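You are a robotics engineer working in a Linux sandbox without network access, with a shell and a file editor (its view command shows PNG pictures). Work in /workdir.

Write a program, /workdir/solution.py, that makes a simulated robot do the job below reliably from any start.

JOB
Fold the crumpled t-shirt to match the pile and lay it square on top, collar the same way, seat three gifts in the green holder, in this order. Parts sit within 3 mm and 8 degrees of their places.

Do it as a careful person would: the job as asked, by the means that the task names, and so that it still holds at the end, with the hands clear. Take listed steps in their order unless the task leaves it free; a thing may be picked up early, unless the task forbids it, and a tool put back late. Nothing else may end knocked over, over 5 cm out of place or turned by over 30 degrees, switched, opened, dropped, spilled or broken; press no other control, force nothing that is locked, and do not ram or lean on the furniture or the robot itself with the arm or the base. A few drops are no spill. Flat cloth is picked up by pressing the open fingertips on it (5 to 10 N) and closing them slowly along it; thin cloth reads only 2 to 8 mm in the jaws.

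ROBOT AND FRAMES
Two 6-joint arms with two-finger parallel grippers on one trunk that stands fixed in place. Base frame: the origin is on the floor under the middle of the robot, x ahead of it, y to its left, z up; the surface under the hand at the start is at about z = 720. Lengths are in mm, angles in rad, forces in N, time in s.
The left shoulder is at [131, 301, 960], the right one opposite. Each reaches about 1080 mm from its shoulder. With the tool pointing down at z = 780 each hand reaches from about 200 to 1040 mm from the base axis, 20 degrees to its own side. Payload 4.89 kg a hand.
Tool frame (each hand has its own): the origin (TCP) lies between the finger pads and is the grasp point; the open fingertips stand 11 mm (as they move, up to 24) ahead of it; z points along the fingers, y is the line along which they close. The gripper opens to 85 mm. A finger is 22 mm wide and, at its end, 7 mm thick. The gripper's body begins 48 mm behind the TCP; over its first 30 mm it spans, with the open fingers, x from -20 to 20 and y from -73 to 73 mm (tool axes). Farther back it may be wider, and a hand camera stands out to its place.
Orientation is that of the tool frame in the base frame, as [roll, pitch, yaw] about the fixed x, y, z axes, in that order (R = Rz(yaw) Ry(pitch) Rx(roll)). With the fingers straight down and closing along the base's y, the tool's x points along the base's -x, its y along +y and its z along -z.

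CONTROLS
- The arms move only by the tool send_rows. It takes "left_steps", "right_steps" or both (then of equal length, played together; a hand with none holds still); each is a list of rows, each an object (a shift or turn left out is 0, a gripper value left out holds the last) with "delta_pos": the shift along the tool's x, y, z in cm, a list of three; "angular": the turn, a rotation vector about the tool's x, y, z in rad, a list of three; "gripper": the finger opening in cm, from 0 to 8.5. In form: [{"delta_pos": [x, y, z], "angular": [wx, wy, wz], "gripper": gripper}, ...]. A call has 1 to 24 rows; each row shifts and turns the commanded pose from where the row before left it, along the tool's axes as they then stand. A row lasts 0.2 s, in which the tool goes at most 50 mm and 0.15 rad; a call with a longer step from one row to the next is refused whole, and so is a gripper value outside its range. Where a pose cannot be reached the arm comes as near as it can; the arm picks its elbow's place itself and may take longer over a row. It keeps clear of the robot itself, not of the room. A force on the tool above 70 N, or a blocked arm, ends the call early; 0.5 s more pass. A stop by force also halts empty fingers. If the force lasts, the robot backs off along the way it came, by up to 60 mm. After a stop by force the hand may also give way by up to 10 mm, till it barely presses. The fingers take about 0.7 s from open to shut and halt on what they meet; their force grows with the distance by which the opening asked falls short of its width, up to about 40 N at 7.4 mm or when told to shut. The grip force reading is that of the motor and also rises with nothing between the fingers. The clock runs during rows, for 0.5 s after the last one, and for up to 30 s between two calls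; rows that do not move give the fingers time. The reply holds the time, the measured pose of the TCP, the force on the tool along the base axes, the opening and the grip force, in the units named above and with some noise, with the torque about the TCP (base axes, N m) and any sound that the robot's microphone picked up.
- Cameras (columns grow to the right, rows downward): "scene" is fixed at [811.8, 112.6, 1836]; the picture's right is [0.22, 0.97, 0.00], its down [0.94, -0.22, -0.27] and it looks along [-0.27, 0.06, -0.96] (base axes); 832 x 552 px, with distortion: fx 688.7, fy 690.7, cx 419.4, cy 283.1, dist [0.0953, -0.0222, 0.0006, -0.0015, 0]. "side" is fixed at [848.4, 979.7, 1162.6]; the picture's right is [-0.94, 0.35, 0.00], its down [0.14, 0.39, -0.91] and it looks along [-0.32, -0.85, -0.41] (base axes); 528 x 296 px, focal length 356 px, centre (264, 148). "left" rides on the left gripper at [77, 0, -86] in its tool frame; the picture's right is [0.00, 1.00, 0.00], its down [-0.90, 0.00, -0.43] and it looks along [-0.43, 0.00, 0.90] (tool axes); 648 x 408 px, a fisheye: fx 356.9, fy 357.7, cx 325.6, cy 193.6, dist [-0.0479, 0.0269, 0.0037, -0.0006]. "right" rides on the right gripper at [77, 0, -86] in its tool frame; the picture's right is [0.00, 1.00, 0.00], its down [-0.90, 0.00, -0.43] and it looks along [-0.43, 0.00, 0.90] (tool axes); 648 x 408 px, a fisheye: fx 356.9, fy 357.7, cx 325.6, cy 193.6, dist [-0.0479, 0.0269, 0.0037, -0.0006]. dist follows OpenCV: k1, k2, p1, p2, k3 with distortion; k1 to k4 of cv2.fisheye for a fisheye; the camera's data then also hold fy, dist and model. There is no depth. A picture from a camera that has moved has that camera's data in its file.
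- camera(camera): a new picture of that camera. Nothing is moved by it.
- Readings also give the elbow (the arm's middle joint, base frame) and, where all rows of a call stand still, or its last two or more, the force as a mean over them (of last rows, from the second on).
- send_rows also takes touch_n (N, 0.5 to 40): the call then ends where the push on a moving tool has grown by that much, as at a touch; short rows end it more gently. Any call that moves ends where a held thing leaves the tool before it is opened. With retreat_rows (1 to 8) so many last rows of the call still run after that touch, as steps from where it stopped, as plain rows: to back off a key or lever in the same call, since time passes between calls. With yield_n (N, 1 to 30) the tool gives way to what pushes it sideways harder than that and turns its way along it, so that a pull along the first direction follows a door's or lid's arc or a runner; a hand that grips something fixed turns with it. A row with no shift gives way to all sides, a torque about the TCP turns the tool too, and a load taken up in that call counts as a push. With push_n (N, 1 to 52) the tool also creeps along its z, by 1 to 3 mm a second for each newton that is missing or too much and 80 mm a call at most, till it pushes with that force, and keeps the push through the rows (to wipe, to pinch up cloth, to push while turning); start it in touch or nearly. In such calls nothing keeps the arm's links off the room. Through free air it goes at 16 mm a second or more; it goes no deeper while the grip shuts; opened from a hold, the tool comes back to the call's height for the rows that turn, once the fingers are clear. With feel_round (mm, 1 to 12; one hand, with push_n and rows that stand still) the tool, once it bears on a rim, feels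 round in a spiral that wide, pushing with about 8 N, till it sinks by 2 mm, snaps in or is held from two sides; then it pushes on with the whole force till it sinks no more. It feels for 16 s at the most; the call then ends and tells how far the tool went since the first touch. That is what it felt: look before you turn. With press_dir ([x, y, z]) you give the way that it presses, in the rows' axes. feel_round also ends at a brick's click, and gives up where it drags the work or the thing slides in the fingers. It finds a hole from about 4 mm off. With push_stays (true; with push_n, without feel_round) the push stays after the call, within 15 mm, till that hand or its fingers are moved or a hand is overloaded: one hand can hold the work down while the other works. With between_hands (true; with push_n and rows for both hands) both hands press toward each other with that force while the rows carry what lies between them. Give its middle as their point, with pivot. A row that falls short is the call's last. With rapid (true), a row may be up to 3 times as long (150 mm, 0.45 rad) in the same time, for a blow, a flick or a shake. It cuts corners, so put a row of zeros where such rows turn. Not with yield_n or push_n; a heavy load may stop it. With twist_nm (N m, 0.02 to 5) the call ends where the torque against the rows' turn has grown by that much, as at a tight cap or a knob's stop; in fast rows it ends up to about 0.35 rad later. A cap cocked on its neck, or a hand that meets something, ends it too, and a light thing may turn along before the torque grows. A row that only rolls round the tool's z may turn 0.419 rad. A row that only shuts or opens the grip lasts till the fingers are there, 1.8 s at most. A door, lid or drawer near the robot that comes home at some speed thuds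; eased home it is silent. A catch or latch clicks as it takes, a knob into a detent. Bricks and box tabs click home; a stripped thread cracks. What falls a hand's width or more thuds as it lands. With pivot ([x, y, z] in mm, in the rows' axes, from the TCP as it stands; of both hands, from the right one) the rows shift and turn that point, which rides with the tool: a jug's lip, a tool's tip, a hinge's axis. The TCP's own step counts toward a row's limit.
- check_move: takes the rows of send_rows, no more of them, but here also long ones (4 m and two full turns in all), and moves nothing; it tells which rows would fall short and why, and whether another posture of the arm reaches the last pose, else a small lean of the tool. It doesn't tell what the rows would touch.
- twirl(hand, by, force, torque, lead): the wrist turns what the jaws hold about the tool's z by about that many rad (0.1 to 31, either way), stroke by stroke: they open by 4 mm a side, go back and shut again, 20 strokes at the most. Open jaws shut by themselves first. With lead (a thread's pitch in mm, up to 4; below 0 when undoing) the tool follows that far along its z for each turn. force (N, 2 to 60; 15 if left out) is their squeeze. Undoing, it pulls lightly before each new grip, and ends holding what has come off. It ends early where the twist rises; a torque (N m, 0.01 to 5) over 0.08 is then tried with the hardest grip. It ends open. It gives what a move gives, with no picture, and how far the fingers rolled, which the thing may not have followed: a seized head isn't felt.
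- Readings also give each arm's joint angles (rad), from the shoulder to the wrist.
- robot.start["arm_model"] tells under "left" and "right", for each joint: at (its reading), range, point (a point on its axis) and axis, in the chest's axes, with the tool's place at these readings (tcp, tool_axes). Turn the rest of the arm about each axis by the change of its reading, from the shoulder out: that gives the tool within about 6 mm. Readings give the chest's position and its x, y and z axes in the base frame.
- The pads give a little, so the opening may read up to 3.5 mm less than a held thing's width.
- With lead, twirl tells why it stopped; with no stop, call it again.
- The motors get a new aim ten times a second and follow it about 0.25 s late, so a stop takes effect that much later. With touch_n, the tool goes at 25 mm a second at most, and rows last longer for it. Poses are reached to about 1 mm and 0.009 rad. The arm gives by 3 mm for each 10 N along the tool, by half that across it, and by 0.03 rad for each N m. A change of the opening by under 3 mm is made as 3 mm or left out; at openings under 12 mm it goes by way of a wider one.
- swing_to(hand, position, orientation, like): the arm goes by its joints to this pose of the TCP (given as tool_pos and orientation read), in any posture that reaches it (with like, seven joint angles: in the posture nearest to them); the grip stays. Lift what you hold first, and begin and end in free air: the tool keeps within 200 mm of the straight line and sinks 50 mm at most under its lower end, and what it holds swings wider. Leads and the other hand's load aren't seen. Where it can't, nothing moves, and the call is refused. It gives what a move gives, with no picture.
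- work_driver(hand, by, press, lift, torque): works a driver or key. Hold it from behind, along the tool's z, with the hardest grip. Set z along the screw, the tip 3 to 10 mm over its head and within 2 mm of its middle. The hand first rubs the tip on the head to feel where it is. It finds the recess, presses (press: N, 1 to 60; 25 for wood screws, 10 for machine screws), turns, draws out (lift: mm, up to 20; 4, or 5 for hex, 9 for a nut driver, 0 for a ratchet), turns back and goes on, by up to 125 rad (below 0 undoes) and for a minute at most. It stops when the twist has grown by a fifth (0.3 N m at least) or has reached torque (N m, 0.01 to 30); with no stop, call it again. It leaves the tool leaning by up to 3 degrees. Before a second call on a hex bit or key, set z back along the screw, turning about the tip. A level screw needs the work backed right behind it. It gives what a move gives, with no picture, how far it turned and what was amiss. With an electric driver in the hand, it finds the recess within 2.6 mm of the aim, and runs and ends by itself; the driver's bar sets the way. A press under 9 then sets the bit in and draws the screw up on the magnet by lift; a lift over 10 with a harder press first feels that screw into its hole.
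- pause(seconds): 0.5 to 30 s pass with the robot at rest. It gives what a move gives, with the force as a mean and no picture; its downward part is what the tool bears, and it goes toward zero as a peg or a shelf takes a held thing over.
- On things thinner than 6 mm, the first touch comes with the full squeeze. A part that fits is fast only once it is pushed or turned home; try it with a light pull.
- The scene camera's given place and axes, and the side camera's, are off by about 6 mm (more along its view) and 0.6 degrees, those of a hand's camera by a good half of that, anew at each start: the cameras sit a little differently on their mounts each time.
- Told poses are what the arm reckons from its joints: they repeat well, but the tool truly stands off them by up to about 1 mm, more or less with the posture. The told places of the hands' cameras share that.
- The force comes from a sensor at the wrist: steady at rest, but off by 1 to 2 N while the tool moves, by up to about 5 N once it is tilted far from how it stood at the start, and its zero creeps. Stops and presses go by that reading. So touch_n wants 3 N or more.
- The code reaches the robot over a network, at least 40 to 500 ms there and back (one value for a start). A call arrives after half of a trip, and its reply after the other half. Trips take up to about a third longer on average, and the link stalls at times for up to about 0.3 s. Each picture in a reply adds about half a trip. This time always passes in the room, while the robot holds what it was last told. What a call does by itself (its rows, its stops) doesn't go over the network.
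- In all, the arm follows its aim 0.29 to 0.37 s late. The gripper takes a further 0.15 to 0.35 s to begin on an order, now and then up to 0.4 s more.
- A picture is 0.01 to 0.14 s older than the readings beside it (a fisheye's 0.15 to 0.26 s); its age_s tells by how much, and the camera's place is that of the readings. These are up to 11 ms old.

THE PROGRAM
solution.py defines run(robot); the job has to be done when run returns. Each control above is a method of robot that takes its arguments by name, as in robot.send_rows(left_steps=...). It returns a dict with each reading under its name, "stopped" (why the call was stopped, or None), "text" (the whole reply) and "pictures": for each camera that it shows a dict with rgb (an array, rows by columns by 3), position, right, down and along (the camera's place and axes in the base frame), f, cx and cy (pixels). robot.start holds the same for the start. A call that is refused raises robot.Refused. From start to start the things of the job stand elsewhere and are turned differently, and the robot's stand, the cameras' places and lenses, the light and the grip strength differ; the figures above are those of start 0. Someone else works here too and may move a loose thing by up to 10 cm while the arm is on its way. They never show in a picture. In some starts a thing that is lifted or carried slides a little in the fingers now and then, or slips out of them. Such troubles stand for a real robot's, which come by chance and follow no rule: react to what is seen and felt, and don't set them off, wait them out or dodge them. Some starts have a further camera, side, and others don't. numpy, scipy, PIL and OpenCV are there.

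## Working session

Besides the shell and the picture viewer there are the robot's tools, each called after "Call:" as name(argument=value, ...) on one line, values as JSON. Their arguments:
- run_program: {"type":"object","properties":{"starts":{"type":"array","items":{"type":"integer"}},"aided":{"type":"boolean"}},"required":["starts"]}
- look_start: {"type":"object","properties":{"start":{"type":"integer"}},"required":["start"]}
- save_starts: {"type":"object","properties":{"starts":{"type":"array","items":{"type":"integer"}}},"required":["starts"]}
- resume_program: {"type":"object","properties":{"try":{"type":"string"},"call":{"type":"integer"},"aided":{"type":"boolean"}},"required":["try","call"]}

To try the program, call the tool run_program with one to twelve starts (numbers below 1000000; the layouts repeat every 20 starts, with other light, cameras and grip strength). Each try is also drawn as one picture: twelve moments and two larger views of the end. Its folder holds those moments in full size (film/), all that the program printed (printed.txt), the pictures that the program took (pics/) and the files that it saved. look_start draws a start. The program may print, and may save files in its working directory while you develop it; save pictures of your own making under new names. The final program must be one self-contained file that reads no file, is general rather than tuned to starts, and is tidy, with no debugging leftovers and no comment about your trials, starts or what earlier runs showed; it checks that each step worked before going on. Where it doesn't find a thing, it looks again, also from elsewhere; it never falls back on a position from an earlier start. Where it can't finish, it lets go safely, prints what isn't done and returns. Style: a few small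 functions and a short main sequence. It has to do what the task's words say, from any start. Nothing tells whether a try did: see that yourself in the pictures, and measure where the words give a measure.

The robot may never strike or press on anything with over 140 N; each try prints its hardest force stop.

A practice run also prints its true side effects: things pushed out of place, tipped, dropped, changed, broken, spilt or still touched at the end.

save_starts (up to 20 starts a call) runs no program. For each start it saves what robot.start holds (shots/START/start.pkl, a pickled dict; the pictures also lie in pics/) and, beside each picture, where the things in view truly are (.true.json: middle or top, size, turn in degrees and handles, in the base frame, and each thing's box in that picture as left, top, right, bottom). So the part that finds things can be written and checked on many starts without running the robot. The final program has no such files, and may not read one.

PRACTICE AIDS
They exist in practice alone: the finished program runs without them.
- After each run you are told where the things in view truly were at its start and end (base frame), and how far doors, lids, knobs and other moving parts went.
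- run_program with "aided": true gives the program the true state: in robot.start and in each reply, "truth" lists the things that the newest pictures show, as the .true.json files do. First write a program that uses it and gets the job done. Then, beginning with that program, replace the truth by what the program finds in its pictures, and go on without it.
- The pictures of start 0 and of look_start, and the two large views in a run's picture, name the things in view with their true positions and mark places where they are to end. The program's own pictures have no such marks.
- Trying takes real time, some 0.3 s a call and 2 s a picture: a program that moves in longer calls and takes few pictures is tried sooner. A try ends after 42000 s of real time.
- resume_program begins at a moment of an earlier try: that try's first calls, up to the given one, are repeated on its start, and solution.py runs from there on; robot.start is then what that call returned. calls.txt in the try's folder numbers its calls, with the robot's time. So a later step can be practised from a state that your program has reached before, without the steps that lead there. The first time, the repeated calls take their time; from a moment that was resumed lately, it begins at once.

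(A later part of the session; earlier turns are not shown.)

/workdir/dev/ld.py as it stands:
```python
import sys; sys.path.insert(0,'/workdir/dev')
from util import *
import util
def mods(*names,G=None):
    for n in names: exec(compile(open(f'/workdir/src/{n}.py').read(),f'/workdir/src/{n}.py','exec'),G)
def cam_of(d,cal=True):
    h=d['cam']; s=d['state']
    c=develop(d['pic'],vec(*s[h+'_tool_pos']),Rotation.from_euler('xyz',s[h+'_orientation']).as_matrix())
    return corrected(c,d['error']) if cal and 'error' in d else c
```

```bash
cd /workdir; cat src/f_cloth.py
```

```text
# ---------------------------------------------------------------- seeing and handling cloth

class Cloth:
    """The shirt as it lies, seen from above."""

    def __init__(self, plan):
        blobs = plan.outlines(morph(morph(plan.colour('yellow'), cv2.MORPH_CLOSE, 5), cv2.MORPH_OPEN, 5), 3000)
        if not blobs:
            raise Failed('the shirt was not found')
        self.outline = blobs[0]
        inside = plan.cover(self.outline)
        self.cells = plan.cells[inside]
        self.centre = self.cells.mean(0)
        self.logo = plan.cells[morph(plan.colour('pale') & inside, cv2.MORPH_OPEN, 7)]

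    def tip(self, way, outward=0.0):
        """The point that lies farthest along way (and from the middle), and the way into the cloth from there."""
        offsets = self.outline - self.centre
        point = self.outline[np.argmax(offsets @ way + outward * np.linalg.norm(offsets, axis=1))]
        return point, unit(self.cells[np.linalg.norm(self.cells - point, axis=1) < 40].mean(0) - point)

    def edge(self, point, way, width=10):
        """Where the cloth ends along way, in the band of that half width through point."""
        band = self.cells[np.abs((self.cells - point) @ np.cross(UP, way)) < width]
        if not len(band):
            raise Failed('the shirt is out of shape')
        return at(point + way * np.percentile((band - point) @ way, 99.8), TABLE)


def survey(bench, point=None, hands=HANDS, z=TABLE + 4):
    """Looks at the cloth round a point from both sides."""
    point = bench.lane(240) if point is None else point
    poses = {h: view(h, point + 120 * SIDE[h] * (len(hands) - 1) * Y, 260 + 130 * len(hands), -90 * SIDE[h]) for h in hands}
    cams = bench.rig.watch(poses)
    for cam in cams:
        hide(cam, np.r_[bench.pile.corners(TABLE, 12), bench.pile.corners(PILE[2], 12)])
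    return Cloth(Plan(cams, point, 420, z))


def jaw_yaw(hand, point, inward):
    """The yaw that closes most nearly along inward and still lets both fingertips reach the point."""
    out = bearing(point - arm_base(hand))
    for yaw in np.linspace(nearest_turn(bearing(inward) + 90, out), out, 19):
        if shortfall(hand, aim(hand, point, yaw, level=True)) < 3:
            break
    return yaw


def pinch(rig, spots, opening=32, depth=10, askew=0, follow=1, lean=0):
    """Pinches the cloth's edge; spots gives each hand its point there and the way inward. Returns the hands' yaws."""
    yaws, ways, poses = {}, {}, {}
    for h, (point, inward) in spots.items():
        yaws[h] = jaw_yaw(h, point, heading(bearing(inward) + askew))
        ways[h] = heading(yaws[h] + 90) * (heading(yaws[h] + 90) @ inward) * follow
        middle, back = at(point + depth * inward, point[2]), 60 * unit(at(arm_base(h) - point, 0))
        poses[h] = [aim(h, middle + offset, yaws[h], True, lean) for offset in (back + 90 * UP, 35 * UP, 3 * UP)]
    rig.go({h: [(at(rig.pose(h)[0], max(rig.pose(h)[0][2], TABLE + 110)), rig.pose(h)[1])] + poses[h][:2] for h in spots},
           speed=550, grip=opening, rest=2)
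    rig.move({h: poses[h][2:] for h in spots}, speed=50, touch_n=12)
    # The hand follows the outer finger, so that the inner one stays where it presses.
    rig.rows({h: [{}] * 2 + [{'delta_pos': (rig.pose(h)[1].T @ ways[h] * opening / 60).tolist(), 'gripper': opening * share}
                             for share in (0.06, 0, 0)] + [{}] for h in spots}, push_n=7)
    if not all(holds(rig, h) for h in spots):
        rig.look(list(spots)[0])  #dev
        raise Failed('the fingers did not catch the cloth')
    return yaws


def holds(rig, hand):
    return 0.8 < rig.width(hand) < 15


def carry(rig, paths, speed=200, lean=0):
    """Takes the pinched cloth along; paths gives each hand its list of fingertip points and yaws."""
    rig.go({h: [within_reach(h, aim(h, tip, yaw, least=lean)) for tip, yaw in path] for h, path in paths.items()}, speed=speed)
    if not all(holds(rig, h) for h in paths):
        raise Failed('the cloth slipped out of the fingers')


def release(rig, ways, opening=18, stroke=30):
    """Opens a little and leaves along each hand's way, which strokes the pinched edge flat."""
    rig.grip(ways, opening)
    poses = {h: rig.pose(h) for h in ways}
    rig.go({h: [(pos + stroke * ways[h] + z * UP, rot) for z in (6, 60)] for h, (pos, rot) in poses.items()}, speed=200, grip=opening + 6)


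def drop_in_lane(bench):
    """Parts the hands and lays whatever cloth they still hold in the middle of the lane."""
    rig = bench.rig
    holding = [h for h in HANDS if holds(rig, h) and rig.tip(h)[2] > TABLE + 20][:1]
    empty = [h for h in HANDS if h not in holding]
    rig.grip(empty, 30)
    for h in empty:
        pos, rot = rig.pose(h)
        rig.move({h: [(pos + 30 * UP, rot)]})
        rig.move({h: [(pos + 40 * UP + 120 * unit(at(bench.rest(h)[0] - pos, 0)), rot)]})
    bench.park(*empty)
    for h in holding:
        rig.move({h: [aim(h, at(rig.tip(h), 1250), 0)] +
                  [aim(h, bench.lane(x, y * SIDE[h], z), 0) for x, y, z in ((330, -100, 1250), (330, -100, 1150), (90, 130, 780))]})
        rig.grip([h], 40)


# ---------------------------------------------------------------- opening the shirt out

def take_ends(bench, side):
    """Lifts the shirt by a tip on that side and trails it, so that the other hand can take its far end."""
    rig = bench.rig
    cloth = survey(bench)
    bench.park('right')
    point, inward = cloth.tip(0.25 * side * Y, outward=1)
    pinch(rig, {'left': (at(point, TABLE), inward)}, **next_variant())
    tail, way = bench.lane(270, -140), heading(115)
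    carry(rig, {'left': [(at(cloth.centre + (point - cloth.centre) / 2, 1000), -30), (at(cloth.centre, 1300), -30), (at(tail, 1300), -30)]}, 400)
    carry(rig, {'left': [(at(tail, 1240), -30), (at(tail + 360 * way, 1030), 0)]}, 250)
    point, inward = survey(bench, tail + 50 * way, ['right']).tip(-way)
    span = np.linalg.norm(rig.tip('left') - point) - 25
    log('span', span)  #dev
    if span < 350:
        raise Failed('the shirt does not hang by a corner')
    pinch(rig, {'right': (at(point, TABLE), inward)})
    return min(span, 440)


def take_sleeves(bench, cloth):
    """On a shirt that lies folded along its diagonal, takes the far sleeve and the near one on the other side."""
    far = max(HANDS, key=lambda h: (cloth.tip(X + 0.6 * SIDE[h] * Y)[0] - cloth.centre) @ (X + 0.6 * SIDE[h] * Y))
    tips = {far: cloth.tip(X + 0.6 * SIDE[far] * Y), OTHER[far]: cloth.tip(-0.6 * X - SIDE[far] * Y)}
    pinch(bench.rig, {h: (at(point, TABLE), inward) for h, (point, inward) in tips.items()})
    return min(np.linalg.norm(tips['left'][0] - tips['right'][0]) - 20, 400)


def lay_out(bench, span):
    """Spreads the shirt between the hands and draws it down onto the table toward the robot."""
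    rig = bench.rig
    carry(rig, {h: [(at(rig.tip(h), max(rig.tip(h)[2], 950)), 0), (bench.lane(300, SIDE[h] * span / 2, 1150), 0),
                    (bench.lane(390, SIDE[h] * span / 2, 1130), 0)] for h in HANDS}, 350)
    carry(rig, {h: [(bench.lane(x, SIDE[h] * span * share / 2, z), 0)
                    for x, z, share in ((400, 1080, 1), (90, 800, 1), (55, 770, 0.95), (55, 740, 0.85))] for h in HANDS})
    release(rig, {h: SIDE[h] * Y for h in HANDS}, stroke=15)
    return survey(bench)


def find_hem(cloth):
    """The hem as a box without length, if it lies straight along the cloth's far side."""
    left, right = [cloth.tip(X + side * Y)[0] for side in (1, -1)]
    hem = Box((left + right) / 2, bearing(left - right) - 90, 0, np.linalg.norm(left - right))
    u, v = hem.local(cloth.cells)
    filled = np.sum((u > -90) & (u < -10) & (np.abs(v) < hem.width / 2 - 10)) / (80 * (hem.width - 20))
    log('hem', hem.centre, hem.yaw, hem.width, 'over', u.max(), 'fill', round(filled, 2))  #dev
    return hem if 255 < hem.width < 335 and abs(hem.yaw) < 35 and u.max() < 22 and filled > 0.9 else None


def lay_by_hem(bench, hem):
    """Hangs the shirt by its hem in front of the table and draws it over the edge, which smooths it."""
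    rig = bench.rig
    pinch(rig, {h: (hem.point(-16, SIDE[h] * hem.width / 2, TABLE), -SIDE[h] * hem.across) for h in HANDS})
    half = min(hem.width / 2 - 16, 134)
    for path, speed in ((((280, 900), (50, 1120), (-40, 1170)), 350), (((-40, 1000), (130, 860), (366, 770), (426, 730)), 200)):
        carry(rig, {h: [(bench.lane(x, SIDE[h] * half, z), 0) for x, z in path] for h in HANDS}, speed)
    release(rig, {h: SIDE[h] * Y for h in HANDS})
    return survey(bench)


def find_body(cloth):
    """The box from collar to hem, if the shirt lies flat with its hem on the far side."""
    hem = find_hem(cloth)
    if not hem:
        return None
    u, v = hem.local(cloth.cells)
    neck = hem.point(u.min(), np.mean(np.percentile(v[u < u.min() + 45], [2, 98])))
    body = Box((neck + hem.centre) / 2, bearing(hem.centre - neck), -u.min(), hem.width)
    u, v = body.local(cloth.cells)
    filled = np.sum((np.abs(u - 25) < 175) & (np.abs(v) < 145)) / (350 * 290)
    log('body', body.centre, body.yaw, body.length, body.width, 'fill', round(filled, 3), 'logo', len(cloth.logo))  #dev
    return body if 405 < body.length < 460 and filled > 0.975 and abs(body.yaw - hem.yaw) < 6 else None


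def open_out(bench):
    """Lays the shirt flat on its front, with the collar toward the robot."""
    side = 1
    for _ in range(6):
        if bench.rig.state['clock'] > CAP[0]: break  #dev
        try:
            cloth = lay_out(bench, take_ends(bench, side))
            for _ in range(2):
                if not find_hem(cloth):
                    cloth = lay_out(bench, take_sleeves(bench, cloth))
            for _ in range(2):
                hem = find_hem(cloth)
                if not hem:
                    break
                cloth = lay_by_hem(bench, hem)
                side = -1 if len(cloth.logo) > 1000 else 1
                if side < 0:
                    break
                if find_body(cloth):
                    return cloth
        except Failed:
            drop_in_lane(bench)
    raise Failed('the shirt could not be opened out')


# ---------------------------------------------------------------- folding and stacking

CREASE = 91     # the side folds lie this far from the shirt's middle


def fold(rig, spots, creases, way, height, lean=0, **jaws):
    """Turns the cloth at spots over, along way, about each hand's point on the crease."""
    yaws = pinch(rig, spots, lean=lean, **jaws)
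    paths = {}
    for h, yaw in yaws.items():
        start, turn = rig.tip(h), 2 * (nearest_turn(bearing(way) + 90, yaw) - yaw)
        half = (creases[h] - start) @ way
        paths[h] = [(at(start + way * half * (1 - np.cos(a)), TABLE + height * a / np.pi + (0.6 * half + 10) * np.sin(a)), yaw + turn * a / np.pi)
                    for a in np.linspace(0, np.pi, 9)[1:]]
    carry(rig, paths, 170, lean)
    release(rig, {h: way for h in spots})


def fold_side(bench, cloth, body, hand):
    """Folds in one side, by its corner of the hem and its shoulder."""
    out = SIDE[hand] * body.across
    spots = {hand: (cloth.edge(body.point(body.length / 2 - 22, 0), out), -out),
             OTHER[hand]: (cloth.edge(body.point(body.length / 2 - SHOULDER, 0), out, 5), -out)}
    fold(bench.rig, spots, {hand: body.centre + HEM_CREASE * out, OTHER[hand]: body.centre + CREASE * out}, -out, 14, lean=25)


def tuck_in(bench, body):
    """Folds in what still sticks out at the sides."""
    for _ in range(4):
        cloth = survey(bench, at(body.centre, TABLE))
        over = {h: (cloth.tip(SIDE[h] * body.across)[0] - body.centre) @ body.across * SIDE[h] - CREASE for h in HANDS}
        hand = max(over, key=over.get)
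        log('over', {h: round(o) for h, o in over.items()})  #dev
        if over[hand] < 15:
            return cloth
        out = SIDE[hand] * body.across
        fold(bench.rig, {hand: (at(cloth.tip(out)[0], TABLE), -out)}, {hand: body.centre + min(CREASE, CREASE + over[hand] - 38) * out}, -out, 18)
    raise Failed('the sides did not stay folded')


def fold_half(bench, cloth, body):
    """Folds the hem up to the shoulders."""
    spots = {h: (cloth.edge(body.point(0, 62 * SIDE[h]), body.along), -body.along) for h in HANDS}
    fold(bench.rig, spots, dict.fromkeys(HANDS, body.point(HALF, 0)), -body.along, 24, lean=14)
    cloth = survey(bench, body.point(-100, 0, TABLE), z=TABLE + 10)
    packet = tight_box(cloth.outline, body.yaw)
    log('packet', packet.centre, packet.yaw, packet.length, packet.width, round(len(cloth.cells) / packet.length / packet.width, 2))  #dev
    if abs(packet.length - PILE[0]) > 30 or abs(packet.width - PILE[1]) > 30:
        raise Failed('the folded shirt does not match the pile')
    return cloth, packet


def stack(bench, cloth, packet):
    """Lifts the packet by its fold and draws it down onto the pile from the far end, which brings the collar on top."""
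    rig, pile = bench.rig, bench.pile
    spots = {h: (cloth.edge(packet.point(0, 70 * SIDE[h]), packet.along), -packet.along) for h in HANDS}
    pinch(rig, spots, opening=STACK[0], depth=STACK[1], lean=14)
    half = np.linalg.norm(rig.tip('left') - rig.tip('right')) / 2
    hang, near = packet.length - 25, 25 - packet.length / 2

    def held(box, u, z, tilt=0.0):
        """Both hands' places; tilt swings the top of the hanging packet to the left."""
        return {h: (box.point(u, hang * np.sin(tilt) + SIDE[h] * half * np.cos(tilt), z - SIDE[h] * half * np.sin(tilt)),
                    box.yaw - 90 * SIDE[h]) for h in HANDS}

    def paths(*places):
        return {h: [place[h] for place in places] for h in HANDS}
    for far, tilt in [(near + hang + 6 - min(k, 14), 0.005 * max(k - 6, 0)) for k in range(70)]:
        if shortfall('left', aim('left', *held(pile, far, 980, tilt)['left'])) < 8:
            break
    log('far', far, 'tilt', np.degrees(tilt), 'hang', hang, 'half', half)  #dev
    carry(rig, paths(held(packet, packet.length / 2 - 80, 830), held(packet, 50 - packet.length / 2, 950),
                     held(packet, 50 - packet.length / 2, 1010), held(pile, far, PILE[2] + hang + 40, tilt)), 250, 14)
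    rig.look('right')  #dev
    carry(rig, paths(held(pile, far, PILE[2] + hang - 8, tilt), held(pile, near + 45, PILE[2] + 40, tilt / 5),
                     held(pile, near, PILE[2] + 14)), 120, 14)
    release(rig, {h: -pile.along for h in HANDS}, 24, 36)


def shirt_job(bench):
    cloth = open_out(bench)
    body = find_body(cloth)
    fold_side(bench, cloth, body, 'left')
    fold_side(bench, survey(bench, at(body.centre, TABLE)), body, 'right')
    cloth, packet = fold_half(bench, tuck_in(bench, body), body)
    bench.park('left')
    bench.measure_pile()
    cloth = survey(bench, at(packet.centre, TABLE), z=TABLE + 10)
    stack(bench, cloth, tight_box(cloth.outline, packet.yaw))
    bench.park('left')
    from_above(bench.rig, 'right', bench.pile, PILE[2], 420)
    bench.rig.watch({'right': view('right', at(bench.pile.centre, 780), 300, 0, 55)})  #dev
    bench.park('right'); bench.rig.watch({'left': view('left', at(bench.pile.centre, 780), 330, -80, 55)})  #dev
```

```bash
cd /workdir; cat src/x_main.py src/z_hook.py src/d_scene.py
```

```text
VARIANTS = [dict(askew=-47, opening=26, depth=5, follow=0), dict(askew=90, opening=36, depth=12, follow=0), dict(askew=0, opening=32, depth=20, follow=0),
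            dict(askew=90, opening=26, depth=8, follow=0), dict(askew=0, opening=44, depth=16, follow=1), dict(askew=90, opening=44, depth=16, follow=0)]
PLAN = {120: (0, 80, 42), 121: (1, 80, 42), 123: (2, 80, 36), 126: (3, 72, 42), 131: (4, 80, 42), 134: (5, 72, 36), 137: (1, 72, 42), 122: (3, 80, 50),
        139: (5, 72, 42), 127: (2, 80, 42), 133: (4, 72, 50), 138: (0, 91, 42)}
TRIED = []
def next_variant():
    k = (PLAN[SPY.number][0] + len(TRIED)) % 6; TRIED.append(k); log('variant', k); return VARIANTS[k]


def run(robot):
    global SHOULDER, CAP, HEM_CREASE, HALF, STACK
    SHOULDER, HALF = 360, 18
    _, HEM_CREASE, o = PLAN[SPY.number]; STACK = o, o / 2 - 8
    rig = Rig(robot)
    CAP = [1e9, 1e9]
    bench = Bench(rig)
    log('mid', bench.mid, 'front', bench.front, 'pile', bench.pile.centre, bench.pile.yaw, 'plan', PLAN[SPY.number])
    clear_lane(bench)
    CAP[0] = rig.state['clock'] + 100
    try:
        shirt_job(bench)
    except Failed as e:
        print(e)
        drop_in_lane(bench)
    CAP[1] = rig.state['clock'] + 420
    for name in GIFTS:
        try:
            seat(bench, name)
        except Failed as e:
            print(e)
    bench.park(*HANDS)


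# ================= development hook (not part of the final program)
import time as _time, pickle as _pickle, inspect as _inspect, traceback as _tb
_LOG=open('log.txt','w')
def log(*a):
    print(*[np.round(x,1) if isinstance(x,(np.ndarray,float)) else x for x in a],file=_LOG,flush=True)
_KEYS=('tool_pos','orientation','ft_force','wrist_torque','width','grasp_force','joint angles','elbow')
class Spy:
    def __init__(s,robot):
        s._r=robot; s.start=robot.start; s.Refused=robot.Refused; s.n=0; s.t0=_time.time(); s.last=robot.start
        s.truth={}; s._take(robot.start)
        s.number=int(__import__('os').getcwd().split('start')[-1]) if 'start' in __import__('os').getcwd() else 0; s.layout=s.number%20
        log('start',s.number,_time.ctime())
    def _take(s,r):
        for t in sorted(r.get('truth',[]),key=lambda t:t['centre'][2]):
            if t['name'].startswith('folded') and t['centre'][2]<750: continue
            s.truth[t['name']]=t
    def __getattr__(s,name):
        def call(**k):
            who=[f.function for f in _inspect.stack()[1:] if f.filename==_inspect.stack()[0].filename]
            who='/'.join(w for w in who[::-1] if w not in ('run','_run','rows','move','go','look','grip','travel','watch','<dictcomp>','<listcomp>','<lambda>','<genexpr>','attempt','__init__'))
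            try: r=getattr(s._r,name)(**k)
            except s.Refused as e: log('REFUSED',who,e); raise
            s.n+=1; s._take(r)
            I=lambda v:' '.join(f'{x:.0f}' for x in v)
            msg=f"#{s.n} {who} {'CAM '+k['camera'] if name=='camera' else ''}"
            if 'left_tool_pos' in r:
                s.last=r; msg+=f"T{_time.time()-s.t0:.0f} c{r['clock']} {(r['stopped'] or '')[:90]}"
                for h in HANDS:
                    if h+'_steps' in k or k.get('hand')==h: msg+=f" {h[0].upper()}[{I(r[h+'_tool_pos'])}] F[{I(r[h+'_ft_force'])}] w{r[h+'_width']} g{r[h+'_grasp_force']:.0f}"
                extra=[l for l in r['text'].split('\n') if l and not l.startswith(tuple(h+'_'+x for h in HANDS for x in _KEYS)+('chest','clock','stopped','stops so far','left joints allow','right joints allow','left_mean','right_mean'))]
                if extra: msg+=' !! '+' '.join(extra)[:240]
            t=next((t for t in r.get('truth',[]) if t['name']=='yellow t-shirt' and 'own_corners' in t),None)
            if t and (name=='camera'): msg+=' | '+' | '.join(I(c) for c in t['own_corners'])+f" | n {I(t['neck'])} o{t['lies_open']} top{t['top_z']:.0f}"
            if name=='camera':
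                _pickle.dump(dict(pic=r['pictures'][k['camera']],truth=dict(s.truth),who=who,cam=k['camera'],error=RIG.error.get(k['camera']),state={a:b for a,b in s.last.items() if a.startswith(HANDS)}),open(f'p_{s.n:03d}.pkl','wb'))
            log(msg)
            return r
        return call
_init=Rig.__init__
def _new(s,r):
    global RIG; RIG=s; _init(s,r)
Rig.__init__=_new
Failed.__init__=lambda s,m:(Exception.__init__(s,m),log('FAILED:',m))[0]
_run=run
def run(robot):
    global SPY
    SPY=Spy(robot)
    try: _run(SPY)
    except Exception: log(_tb.format_exc()); print(_tb.format_exc()[-80:])
    log('end',_time.ctime())


# ---------------------------------------------------------------- the things on the table

BOARD = TABLE + 8
PILE = (229, 189, TABLE + 50)       # length, width, top
HOLDER = (190, 120, TABLE + 22)
LANE = 240                          # the shirt needs this much room on each side of the lane's middle
# Per gift: its size, and its pocket's place along the holder and toward the holder's lettering.
GIFTS = {'toothbrush case': ((150, 24, 22), (0, 30)),
         'toothpaste': ((100, 30, 28), (-33, -30)),
         'sticker roll': ((40, 40, 26), (60, -30))}


class Box:
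    """A rectangle seen from above."""

    def __init__(self, centre, yaw, length, width):
        self.centre, self.yaw, self.length, self.width = at(centre, 0), yaw, length, width
        self.along, self.across = heading(yaw), heading(yaw + 90)

    def turned(self, yaw):
        box = Box(self.centre, yaw, self.length, self.width)
        box.upright, box.foot = self.upright, self.foot
        return box

    def point(self, u, v, z=0.0):
        return at(self.centre + u * self.along + v * self.across, z)

    def local(self, points):
        return (points - self.centre) @ self.along, (points - self.centre) @ self.across

    def corners(self, z=0.0, margin=0.0):
        return np.array([self.point(u * (self.length / 2 + margin), v * (self.width / 2 + margin), z)
                         for u, v in ((1, 1), (1, -1), (-1, -1), (-1, 1))])


def even_box(points):
    """The box with the same middle and spread as the points' convex hull; yaw is that of its long side."""
    m = cv2.moments(cv2.convexHull(points[:, :2].astype(np.float32)))
    spread, ways = np.linalg.eigh(np.array([[m['mu20'], m['mu11']], [m['mu11'], m['mu02']]]) / m['m00'])
    return Box(vec(m['m10'], m['m01']) / m['m00'], bearing(ways[:, 1]), *np.sqrt(12 * spread[::-1]))


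def tight_box(points, yaw=0.0):
    """The smallest box round the points, with its first side nearest to yaw."""
    centre, _, turn = cv2.minAreaRect(points[:, :2].astype(np.float32))
    box = Box(centre, nearest_turn(turn, yaw, 90), 0, 0)
    return Box(centre, box.yaw, *np.ptp(box.local(points), axis=1))


def area(outline):
    return cv2.contourArea(outline[:, :2].astype(np.float32))


def overview(rig):
    return rig.watch({h: view(h, vec(720, 350 * SIDE[h], TABLE), 680, -90 * SIDE[h]) for h in HANDS})


def from_above(rig, hand, box, z, distance, turn=0):
    """Plan of a thing from straight above it, with the picture's long side along the thing's."""
    yaw = nearest_turn(box.yaw + 90, -30 * SIDE[hand]) + turn
    return Plan(rig.watch({hand: view(hand, at(box.centre, z), distance, yaw, -14)}), box.centre, 200, z)


def spot_table(plan):
    """The table top as a box, from its front edge."""
    x, y, _ = plan.cells[morph(plan.colour('table'), cv2.MORPH_OPEN, 7)].T
    if len(x) < 100000:
        raise Failed('the table was not found')
    front = np.percentile(x, 1) - 4
    right, left = np.percentile(y[x < front + 25], 0.2), np.percentile(y, 99.8)
    return Box(vec(front + 320, (left + right) / 2), 0, 640, left - right)


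def spot_pile(plan, within):
    """The yellow blob that is most like a folded shirt."""
    blobs = plan.outlines(morph(plan.colour('yellow') & within, cv2.MORPH_OPEN, 9), 0.7 * PILE[0] * PILE[1])
    boxes = [(area(blob) / (box.length * box.width), box) for blob in blobs for box in [tight_box(blob)]]
    boxes = [(fill, box) for fill, box in boxes if fill > 0.8 and abs(box.length - PILE[0]) + abs(box.width - PILE[1]) < 70]
    return max(boxes, key=lambda pair: pair[0])[1] if boxes else None


def spot_holder(plan, within):
    """The holder, turned so that its lettering lies on the side of 'across'."""
    green = plan.colour('green') & within
    blobs = plan.outlines(morph(green, cv2.MORPH_OPEN, 3), 0.4 * HOLDER[0] * HOLDER[1])
    if not blobs:
        return None
    box = even_box(blobs[0])
    u, v = box.local(plan.cells[~green & plan.seen])
    rims = [np.sum((np.abs(u) < 40) & (np.abs(side * v - 51) < 4)) for side in (1, -1)]
    return Box(box.centre, box.yaw + 180 * np.argmax(rims), box.length, box.width)


def roll_mask(plan, within):
    """The small white thing that stands out most from what lies round it."""
    light = np.where(plan.colour('pale'), np.maximum(plan.tint[..., 2], 0.3), 0.3).astype(np.float32)
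    radius = np.hypot(*np.mgrid[-29:30, -29:30])
    inner, outer = [cv2.filter2D(light, -1, np.float32(ring / ring.sum()))
                    for ring in ((radius > 11) & (radius < 18), (radius > 24) & (radius < 29))]
    coloured = morph(plan.colour('red') | plan.colour('blue') | plan.colour('yellow'), cv2.MORPH_DILATE, 13)
    score = (inner - outer) * (within & ~morph(coloured, cv2.MORPH_CLOSE, 51))
    best = np.unravel_index(score.argmax(), score.shape)
    near = np.linalg.norm(plan.cells - plan.cells[best], axis=2) < 25
    return near & (light > inner[best] - 0.4 * score[best]) & (score[best] > 0.12)


def spot_gift(plan, within, name):
    """A gift's top face, whether that is its proper top, and the height of what it lies on."""
    length, width, _ = GIFTS[name][0]
    colour = {'toothbrush case': 'blue', 'toothpaste': 'red'}.get(name)
    mask = plan.colour(colour) & within if colour else roll_mask(plan, within)
    blobs = plan.outlines(morph(morph(mask, cv2.MORPH_CLOSE, 5), cv2.MORPH_OPEN, 5), 0.35 * length * width)
    if not blobs:
        return None
    box = even_box(blobs[0])
    u, v = box.local(plan.cells)
    if name == 'toothpaste':
        # Its top is red but for a white stripe along one side.
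        stripes = [plan.tint[..., 2][(np.abs(u) < 40) & (np.abs(side * v - box.width / 2 - 4) < 2)].mean() for side in (1, -1)]
        upright = box.width < width - 4.5
        box = Box(box.point(0, upright * np.sign(stripes[0] - stripes[1]) * 4), box.yaw, box.length, box.width)
    elif name == 'toothbrush case':
        upright = (~mask)[(np.abs(u) < 35) & (np.abs(v) < 6)].mean() > 0.1
    else:
        upright = (~mask)[np.hypot(u, v) < 7].mean() > 0.8 and box.width > 30
    gap = np.maximum(np.abs(u) - length / 2, np.abs(v) - width / 2)
    box.upright, box.foot = upright, TABLE if plan.colour('pale')[np.abs(gap - 9) < 2].mean() < 0.05 else BOARD
    return box


class Bench:
    """The table with its pile and holder, and the free lane between them."""

    def __init__(self, rig):
        self.rig = rig
        self.cams = overview(rig)
        self.table = spot_table(Plan(self.cams, vec(750, 0), 620, TABLE))
        self.front = self.table.point(-self.table.length / 2, 0)[0]
        self.pile, self.holder = self.search('pile', spot_pile), self.search('holder', spot_holder)
        self.calibrate('left', self.holder.point(0, -60, HOLDER[2]))
        self.calibrate('right', at(self.pile.centre, PILE[2]))
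        self.measure_pile()
        self.mid = (self.pile.corners(margin=10)[:, 1].max() + self.holder.corners()[:, 1].min()) / 2

    def lane(self, x, y=0.0, z=TABLE):
        """The point x behind the table's front edge and y to the left of the lane's middle."""
        return vec(self.front + x, self.mid + y, z)

    def within(self, plan):
        return plan.cover(self.table.corners(margin=25))

    def search(self, name, spot, *args):
        """Finds a thing in the newest overview, else in a fresh one, else from nearer views all over the table."""
        spots = [self.table.point(u, v, TABLE) for u in (-200, 100) for v in (300, 0, -300)]
        for look in [None, overview] + spots:
            if look is overview:
                self.cams = overview(self.rig)
            cams = self.cams if look is None or look is overview else self.glance(look)
            plan = Plan(cams, self.table.centre, 520, TABLE + 28)
            found = spot(plan, self.within(plan), *args)
            if found:
                return found
        raise Failed(f'the {name} was not found')

    def glance(self, point):
        hand = 'left' if point[1] > self.table.centre[1] else 'right'
        self.park(OTHER[hand])
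        return self.rig.watch({hand: view(hand, point, 450)})

    def rest(self, hand):
        return vec(self.front, 480 * SIDE[hand], 1080), down(-30 * SIDE[hand])

    def park(self, *hands):
        self.rig.travel({h: self.rest(h) for h in hands}, speed=600)

    def calibrate(self, hand, centre):
        side = SIDE[hand]
        cams = [self.rig.watch({hand: view(hand, centre, distance, yaw * side, tilt)})[0]
                for distance, yaw, tilt in ((300, -90, 15), (200, -90, -15), (220, 0, -15), (260, 80, 15), (300, 0, 25), (460, 0, 0))]
        self.rig.error[hand] = mounting_error(cams, centre)

    def measure_pile(self):
        plan = from_above(self.rig, 'right', self.pile, PILE[2] - 8, 420)
        self.pile = spot_pile(plan, self.within(plan)) or self.search('pile', spot_pile)
```

```bash
cd /workdir; cat src/c_see.py src/e_gifts.py; cat dev/cl.py
```

```text
# ---------------------------------------------------------------- pictures

def axes(cam):
    return np.array([cam['right'], cam['down'], cam['along']], float)


def project(cam, points):
    x, y, z = np.moveaxis((points - cam['position']) @ axes(cam).T, -1, 0)
    radius = np.maximum(np.hypot(x, y), 1e-9)
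    angle = np.arctan2(radius, z)
    scale = angle * np.polyval(np.r_[cam['dist'][::-1], 1], angle**2) / radius
    return np.stack([x * scale * cam['f'] + cam['cx'], y * scale * cam['fy'] + cam['cy']], -1)


def corrected(cam, error):
    """The camera with its mounting error (a shift and a turn in its own axes) taken out."""
    right, below, along = Rotation.from_rotvec(error[3:]).as_matrix().T @ axes(cam)
    return {**cam, 'position': cam['position'] + error[:3] @ axes(cam), 'right': right, 'down': below, 'along': along}


def tints(rgb):
    """Per pixel, the logarithms of red over green, blue over green, and green, less those of the blue table."""
    red, green, blue = np.log(cv2.GaussianBlur(rgb.astype(np.float32), (0, 0), 0.6) + 4).transpose(2, 0, 1)
    tint = np.stack([red - green, blue - green, green], -1)
    table = np.abs(blue - red - 0.52) < 0.28
    if table.mean() < 0.02:
        raise Failed('the table is not in view')
    return tint - np.median(tint[table], axis=0)


def hide(cam, corners):
    """Marks what a convex body hides in the picture as unseen."""
    cv2.fillConvexPoly(cam['clear'], cv2.convexHull(project(cam, corners).astype(np.int32)), 0)


def develop(cam, pos, rot):
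    """Adds to a hand's picture its tints and the mask of what the open fingers leave clear."""
    cam = {**cam, 'tint': tints(cam['rgb']), 'clear': np.ones(cam['rgb'].shape[:2], np.float32)}
    for outline in (((39, 14), (53, 14), (39, -28), (57, -28)), ((36, -20), (72, -20), (22, -55), (110, -55))):
        for side in (1, -1):
            hide(cam, pos + np.array([(x, side * y, z) for x in (-14, 14) for y, z in outline]) @ rot.T)
    return cam


def view(hand, point, distance, yaw=0.0, tilt=0.0):
    """Pose that shows the point in the middle of the free part of the hand's picture, leaning just enough to reach."""
    out = unit(at(point - arm_base(hand), 0))
    for lean in np.radians(np.arange(60)):
        rot = Rotation.from_rotvec(lean * np.cross(out, UP)).as_matrix() @ down(yaw, tilt)
        pos = point - rot @ (vec(77, 0, -86) + distance * vec(-0.24, 0, 0.97))
        if stretch(hand, pos + FINGER * rot[:, 2], rot) < REACH - 15:
            break
    return pos, rot


def morph(mask, operation, size):
    disc = cv2.getStructuringElement(cv2.MORPH_ELLIPSE, (size, size))
    return cv2.morphologyEx(mask.astype(np.uint8), operation, disc) > 0


class Plan:
    """Pictures redrawn from straight above at height z: 1 mm a cell, rows along x, columns along y."""

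    def __init__(self, cams, centre, half, z):
        self.origin = np.round(at(centre, 0) - vec(half, half, 0)) + UP * z
        self.cells = self.origin + np.stack(np.mgrid[:2 * half, :2 * half, :1], -1)[:, :, 0]
        self.tint = np.zeros(self.cells.shape, np.float32)
        steepest = np.zeros(self.cells.shape[:2])
        for cam in cams:
            pixels = project(cam, self.cells).astype(np.float32)
            steep = cv2.remap(cam['clear'], pixels, None, cv2.INTER_NEAREST) * (cam['position'][2] - z)
            steep /= np.linalg.norm(self.cells - cam['position'], axis=2)
            better = steep > steepest
            self.tint[better] = cv2.remap(cam['tint'], pixels, None, cv2.INTER_LINEAR, borderMode=cv2.BORDER_REPLICATE)[better]
            steepest[better] = steep[better]
        self.seen = steepest > 0

    def points(self, cells):
        """Base-frame points of OpenCV's (column, row) pairs."""
        cells = np.reshape(cells, (-1, 2))
        return self.origin + np.c_[cells[:, ::-1], np.zeros(len(cells))]

    def cover(self, outline):
        """Mask of what the outline encloses."""
        cells = np.round(outline - self.origin)[:, 1::-1].astype(np.int32)
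        return cv2.fillPoly(np.zeros(self.seen.shape, np.uint8), [cells], 1) > 0

    def colour(self, name):
        """Mask of a colour, judged against the table's own."""
        red, blue, _ = self.tint.transpose(2, 0, 1)
        return self.seen & {'table': np.hypot(red, blue) < 0.12,
                            'pale': np.hypot(red - 0.29, blue + 0.2) < 0.15,
                            'yellow': (blue < -0.6) & (red > 0.15) & (red < 0.2 - 0.6 * blue),
                            'green': (blue < -0.33) & (red < -0.2),
                            'blue': (blue > 0.16) & (red < -0.1),
                            'red': (blue > -0.6) & (red > 0.7)}[name]

    def outlines(self, mask, least=200):
        """Outlines of the mask's blobs of at least that area, largest first."""
        found = cv2.findContours(mask.astype(np.uint8), cv2.RETR_EXTERNAL, cv2.CHAIN_APPROX_NONE)[0]
        return [self.points(c) for c in sorted(found, key=cv2.contourArea, reverse=True) if cv2.contourArea(c) >= least]


def matches(a, b):
    """Pairs of points that show the same detail in two plans."""
    lights = [p.tint[..., 2] + p.tint[..., 1] / 2 for p in (a, b)]
    greys = [np.uint8(np.clip(128 + 150 * (g - cv2.GaussianBlur(g, (0, 0), 8)), 0, 255)) for g in lights]
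    both = morph(a.seen & b.seen, cv2.MORPH_ERODE, 31).astype(np.uint8)
    first = cv2.goodFeaturesToTrack(greys[0], 60, 0.02, 8, mask=both, blockSize=7)
    if first is None:
        return np.zeros((2, 0, 3))
    second = cv2.calcOpticalFlowPyrLK(*greys, first, None, winSize=(15, 15), maxLevel=2)[0]
    back = cv2.calcOpticalFlowPyrLK(*greys[::-1], second, None, winSize=(15, 15), maxLevel=2)[0]
    good = np.linalg.norm(back - first, axis=2)[:, 0] < 0.3
    return a.points(first[good]), b.points(second[good])


def mounting_error(cams, centre):
    """The camera's error that makes the sight lines to the same details meet."""
    plans = [Plan([cam], centre, 190, centre[2]) for cam in cams]
    pairs = [[(cams[k], (seen - cams[k]['position']) @ axes(cams[k]).T) for k, seen in zip((i, j), matches(plans[i], plans[j]))]
             for i in range(len(cams)) for j in range(i)]
    usual = vec(3, 3, 3, 0.005, 0.005, 0.005)

    def gaps(error):
        out = [1.5 * error]
        for (a, p), (b, q) in pairs:
            a, b = corrected(a, error * usual), corrected(b, error * usual)
            across = np.cross(p @ axes(a), q @ axes(b))
            gap = across @ (a['position'] - b['position']) / np.linalg.norm(across, axis=1)
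            out.append(np.sign(gap) * np.sqrt(np.log1p((gap / 0.5)**2)))
        return np.concatenate(out)
    return least_squares(gaps, np.zeros(6)).x * usual


# ---------------------------------------------------------------- the gifts

BITE = 9        # the fingertips hold a gift this far above its bottom


def measure(bench, hand, name, box):
    """A close look at a gift that was last seen as box; None if it is not there."""
    for _ in range(3):
        plan = from_above(bench.rig, hand, box, TABLE + 4 + GIFTS[name][0][2], 240)
        last, box = box, spot_gift(plan, bench.within(plan), name)
        if box and name == 'sticker roll' and box.upright:
            box = box.turned(last.yaw)
        if not box or np.linalg.norm(box.centre - last.centre) < 10:
            return box
    return None


def find_gift(bench, name):
    """The gift and the hand on its side."""
    for _ in range(3):
        rough = bench.search(name, spot_gift, name)
        hand = 'left' if rough.centre[1] > bench.mid - 120 else 'right'
        bench.park(OTHER[hand])
        box = measure(bench, hand, name, rough.turned(0) if name == 'sticker roll' else rough)
        if box:
            return hand, box
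        bench.cams = overview(bench.rig)
    raise Failed(f'the {name} was not found')


def jaw_pose(hand, box, z):
    return aim(hand, at(box.centre, z), nearest_turn(box.yaw, -40 * SIDE[hand]), level=True)


def let_go(rig, hand, name):
    rig.grip([hand], GIFTS[name][0][1] + 14)
    pos, rot = rig.pose(hand)
    rig.go({hand: [(pos - 25 * rot[:, 2], rot), (pos - 25 * rot[:, 2] + 40 * UP, rot)]}, speed=150)


def take(rig, hand, name, box):
    """Grips a gift; returns whether the fingers got down to their usual hold."""
    _, width, height = GIFTS[name][0]
    width = width if box.upright else min(box.width, height)
    rig.travel({hand: jaw_pose(hand, box, HOLDER[2] + height + 5)}, speed=600, grip=width + 16)
    touched = rig.move({hand: [jaw_pose(hand, box, box.foot + BITE)]}, speed=30, touch_n=6)
    if touched:
        rig.move({hand: [jaw_pose(hand, box, rig.tip(hand)[2] + 3)]})
    rig.grip([hand], width - 5)
    if not width - 4.2 < rig.width(hand) < width + 3:
        raise Failed(f'the {name} was not gripped')
    return not touched


def lower(rig, hand, box, floor, rim):
    """Lowers the held gift at box from above rim to floor; returns whether it got there."""
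    rig.travel({hand: jaw_pose(hand, box, rim + BITE + 10)}, clear=TABLE + 80, speed=250)
    rig.move({hand: [jaw_pose(hand, box, floor + BITE)]}, speed=15, touch_n=4)
    return rig.tip(hand)[2] < floor + BITE + 3.5


def free_spot(bench, name, wish, lane=0):
    """The free flat place nearest to wish that is at least lane mm off the middle of the lane, on wish's side."""
    plan = Plan(bench.cams, bench.table.centre, 480, TABLE)
    inside = plan.cover(bench.table.corners(margin=-10)) & (plan.cells[..., 0] < 1050)
    inside &= (plan.cells[..., 1] - bench.mid) * np.sign(wish[1] - bench.mid) > lane - 1000 * (lane == 0)
    room = np.maximum(*[cv2.distanceTransform(np.uint8(mask & inside), cv2.DIST_L2, 5)
                        for mask in (plan.colour('table'), plan.colour('pale') & ~morph(roll_mask(plan, inside), cv2.MORPH_DILATE, 15))])
    spots = plan.cells[room > min(GIFTS[name][0][0] / 2 + 15, room.max() - 1)]
    return Box(spots[np.linalg.norm(spots - at(wish, TABLE), axis=1).argmin()], 90, 0, 0)


def set_down(bench, hand, name, spot):
    lower(bench.rig, hand, spot, TABLE - 3, BOARD)
    let_go(bench.rig, hand, name)


def tip_over(bench, hand, name, spot):
    """Lets the held gift go close above the table, rolled so far that it comes to rest on its next face."""
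    rig = bench.rig
    rot = Rotation.from_rotvec(np.radians(-53) * spot.along).as_matrix() @ jaw_pose(hand, spot, TABLE)[1]
    tip = at(spot.centre, TABLE + 0.4 * rig.width(hand) + 12)
    rig.travel({hand: (tip + 25 * UP - FINGER * rot[:, 2], rot)}, speed=250)
    rig.move({hand: [(tip - FINGER * rot[:, 2], rot)]}, speed=25, touch_n=4)
    let_go(rig, hand, name)


def clear_lane(bench):
    """Moves the gifts out of the way of the shirt."""
    for name in GIFTS:
        for _ in range(3):
            if np.abs(bench.search(name, spot_gift, name).corners()[:, 1] - bench.mid).min() > LANE - 8:
                break
            try:
                hand, box = find_gift(bench, name)
                spot = free_spot(bench, name, box.centre, LANE)
                take(bench.rig, hand, name, box)
                set_down(bench, hand, name, spot)
            except Failed:
                back_off(bench)
            bench.cams = overview(bench.rig)


def find_pocket(bench, name):
    for _ in range(3):
        plan = from_above(bench.rig, 'left', bench.holder, HOLDER[2], 290)
        box = spot_holder(plan, bench.within(plan))
        if box and np.linalg.norm(box.centre - bench.holder.centre) < 20:
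            bench.holder = box
            return Box(box.point(*GIFTS[name][1]), box.yaw, 0, 0)
        bench.cams = overview(bench.rig)
        bench.holder = bench.search('holder', spot_holder)
    raise Failed('the holder was not found')


def seat(bench, name):
    """Brings a gift into its pocket; one that is far off, on its side or will not go in is first laid in the lane."""
    rig = bench.rig
    for _ in range(10):
        if rig.state['clock'] > CAP[1]: break  #dev
        try:
            bench.cams = overview(rig)
            pocket = find_pocket(bench, name)
            hand, box = find_gift(bench, name)
            log('gift', name, box.centre, box.yaw, box.length, box.width, box.upright, box.foot, '| pocket', pocket.centre, SPY.truth.get(name))  #dev
            if box.upright and np.linalg.norm(box.centre - pocket.centre) < 3:
                return
            spot = free_spot(bench, name, bench.lane(170, 60))
            ready = take(rig, hand, name, box) and hand == 'left' and np.linalg.norm(box.centre - at(arm_base(hand), 0)) < 800
            if not box.upright:
                tip_over(bench, hand, name, spot)
            elif ready and lower(rig, hand, pocket, HOLDER[2] + 1 - BITE, HOLDER[2]):
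                let_go(rig, hand, name)
            else:
                set_down(bench, hand, name, spot)
        except Failed:
            back_off(bench)
    raise Failed(f'the {name} is not in its pocket')


def back_off(bench):
    bench.rig.grip(HANDS, 60)
    bench.park(*HANDS)
exec(open('/workdir/dev/ld.py').read()); mods('a_core','b_rig','c_see','d_scene','e_gifts','f_cloth',G=globals())
import lay,re
log=lambda *a:None
def rgbplan(cams,centre,half,z):
    p=Plan([{**c,'tint':c['rgb'].astype(np.float32)} for c in cams],centre,half,z); return p,np.ascontiguousarray(np.uint8(p.tint))
def px(plan,p): return tuple(int(v) for v in (np.array(p)-plan.origin)[1::-1])
def groups(run,who='survey'):
    out=[]
    for d in pics(run,who):
        if out and out[-1][-1]['n']==d['n']-1: out[-1].append(d)
        else: out.append([d])
    return out
def info(run):
    m=re.search(r'^mid (\S+) front (\S+)',open(f'/workdir/runs/{run}/log.txt').read(),re.M); return float(m[2]),float(m[1])
def tile(ds,centre,half,size,z=724,name='',marks=()):
    plan,im=rgbplan([cam_of(d) for d in ds],centre,half,z); k=size/(2*half)
    im=np.ascontiguousarray(cv2.resize(im[::-1,::-1],(size,size),interpolation=cv2.INTER_AREA))
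    P=lambda p:tuple(int((2*half-v)*k) for v in px(plan,p))
    t=ds[-1]['truth'].get('yellow t-shirt')
    if t and 'own_corners' in t:
        for c,p in zip('0123n',t['own_corners']+[t['neck']]): x,y=P(p); cv2.circle(im,(x,y),2,(255,0,0),-1); cv2.putText(im,c,(x+2,y-2),0,.4,(255,0,0),1)
    for a,b in marks: cv2.line(im,P(a),P(b),(0,0,255),1)
    return label(im,name or f"{ds[0]['n']} {ds[0]['who'].split('/')[-2]}")
def story(run,size=300,skip=0):
    f,m=info(run); return [tile(g,vec(f+240,m),300,size,name=f"{run[9:]} #{g[0]['n']} {g[0]['who'].split('/')[-2]}") for g in groups(run)[skip:]]
```

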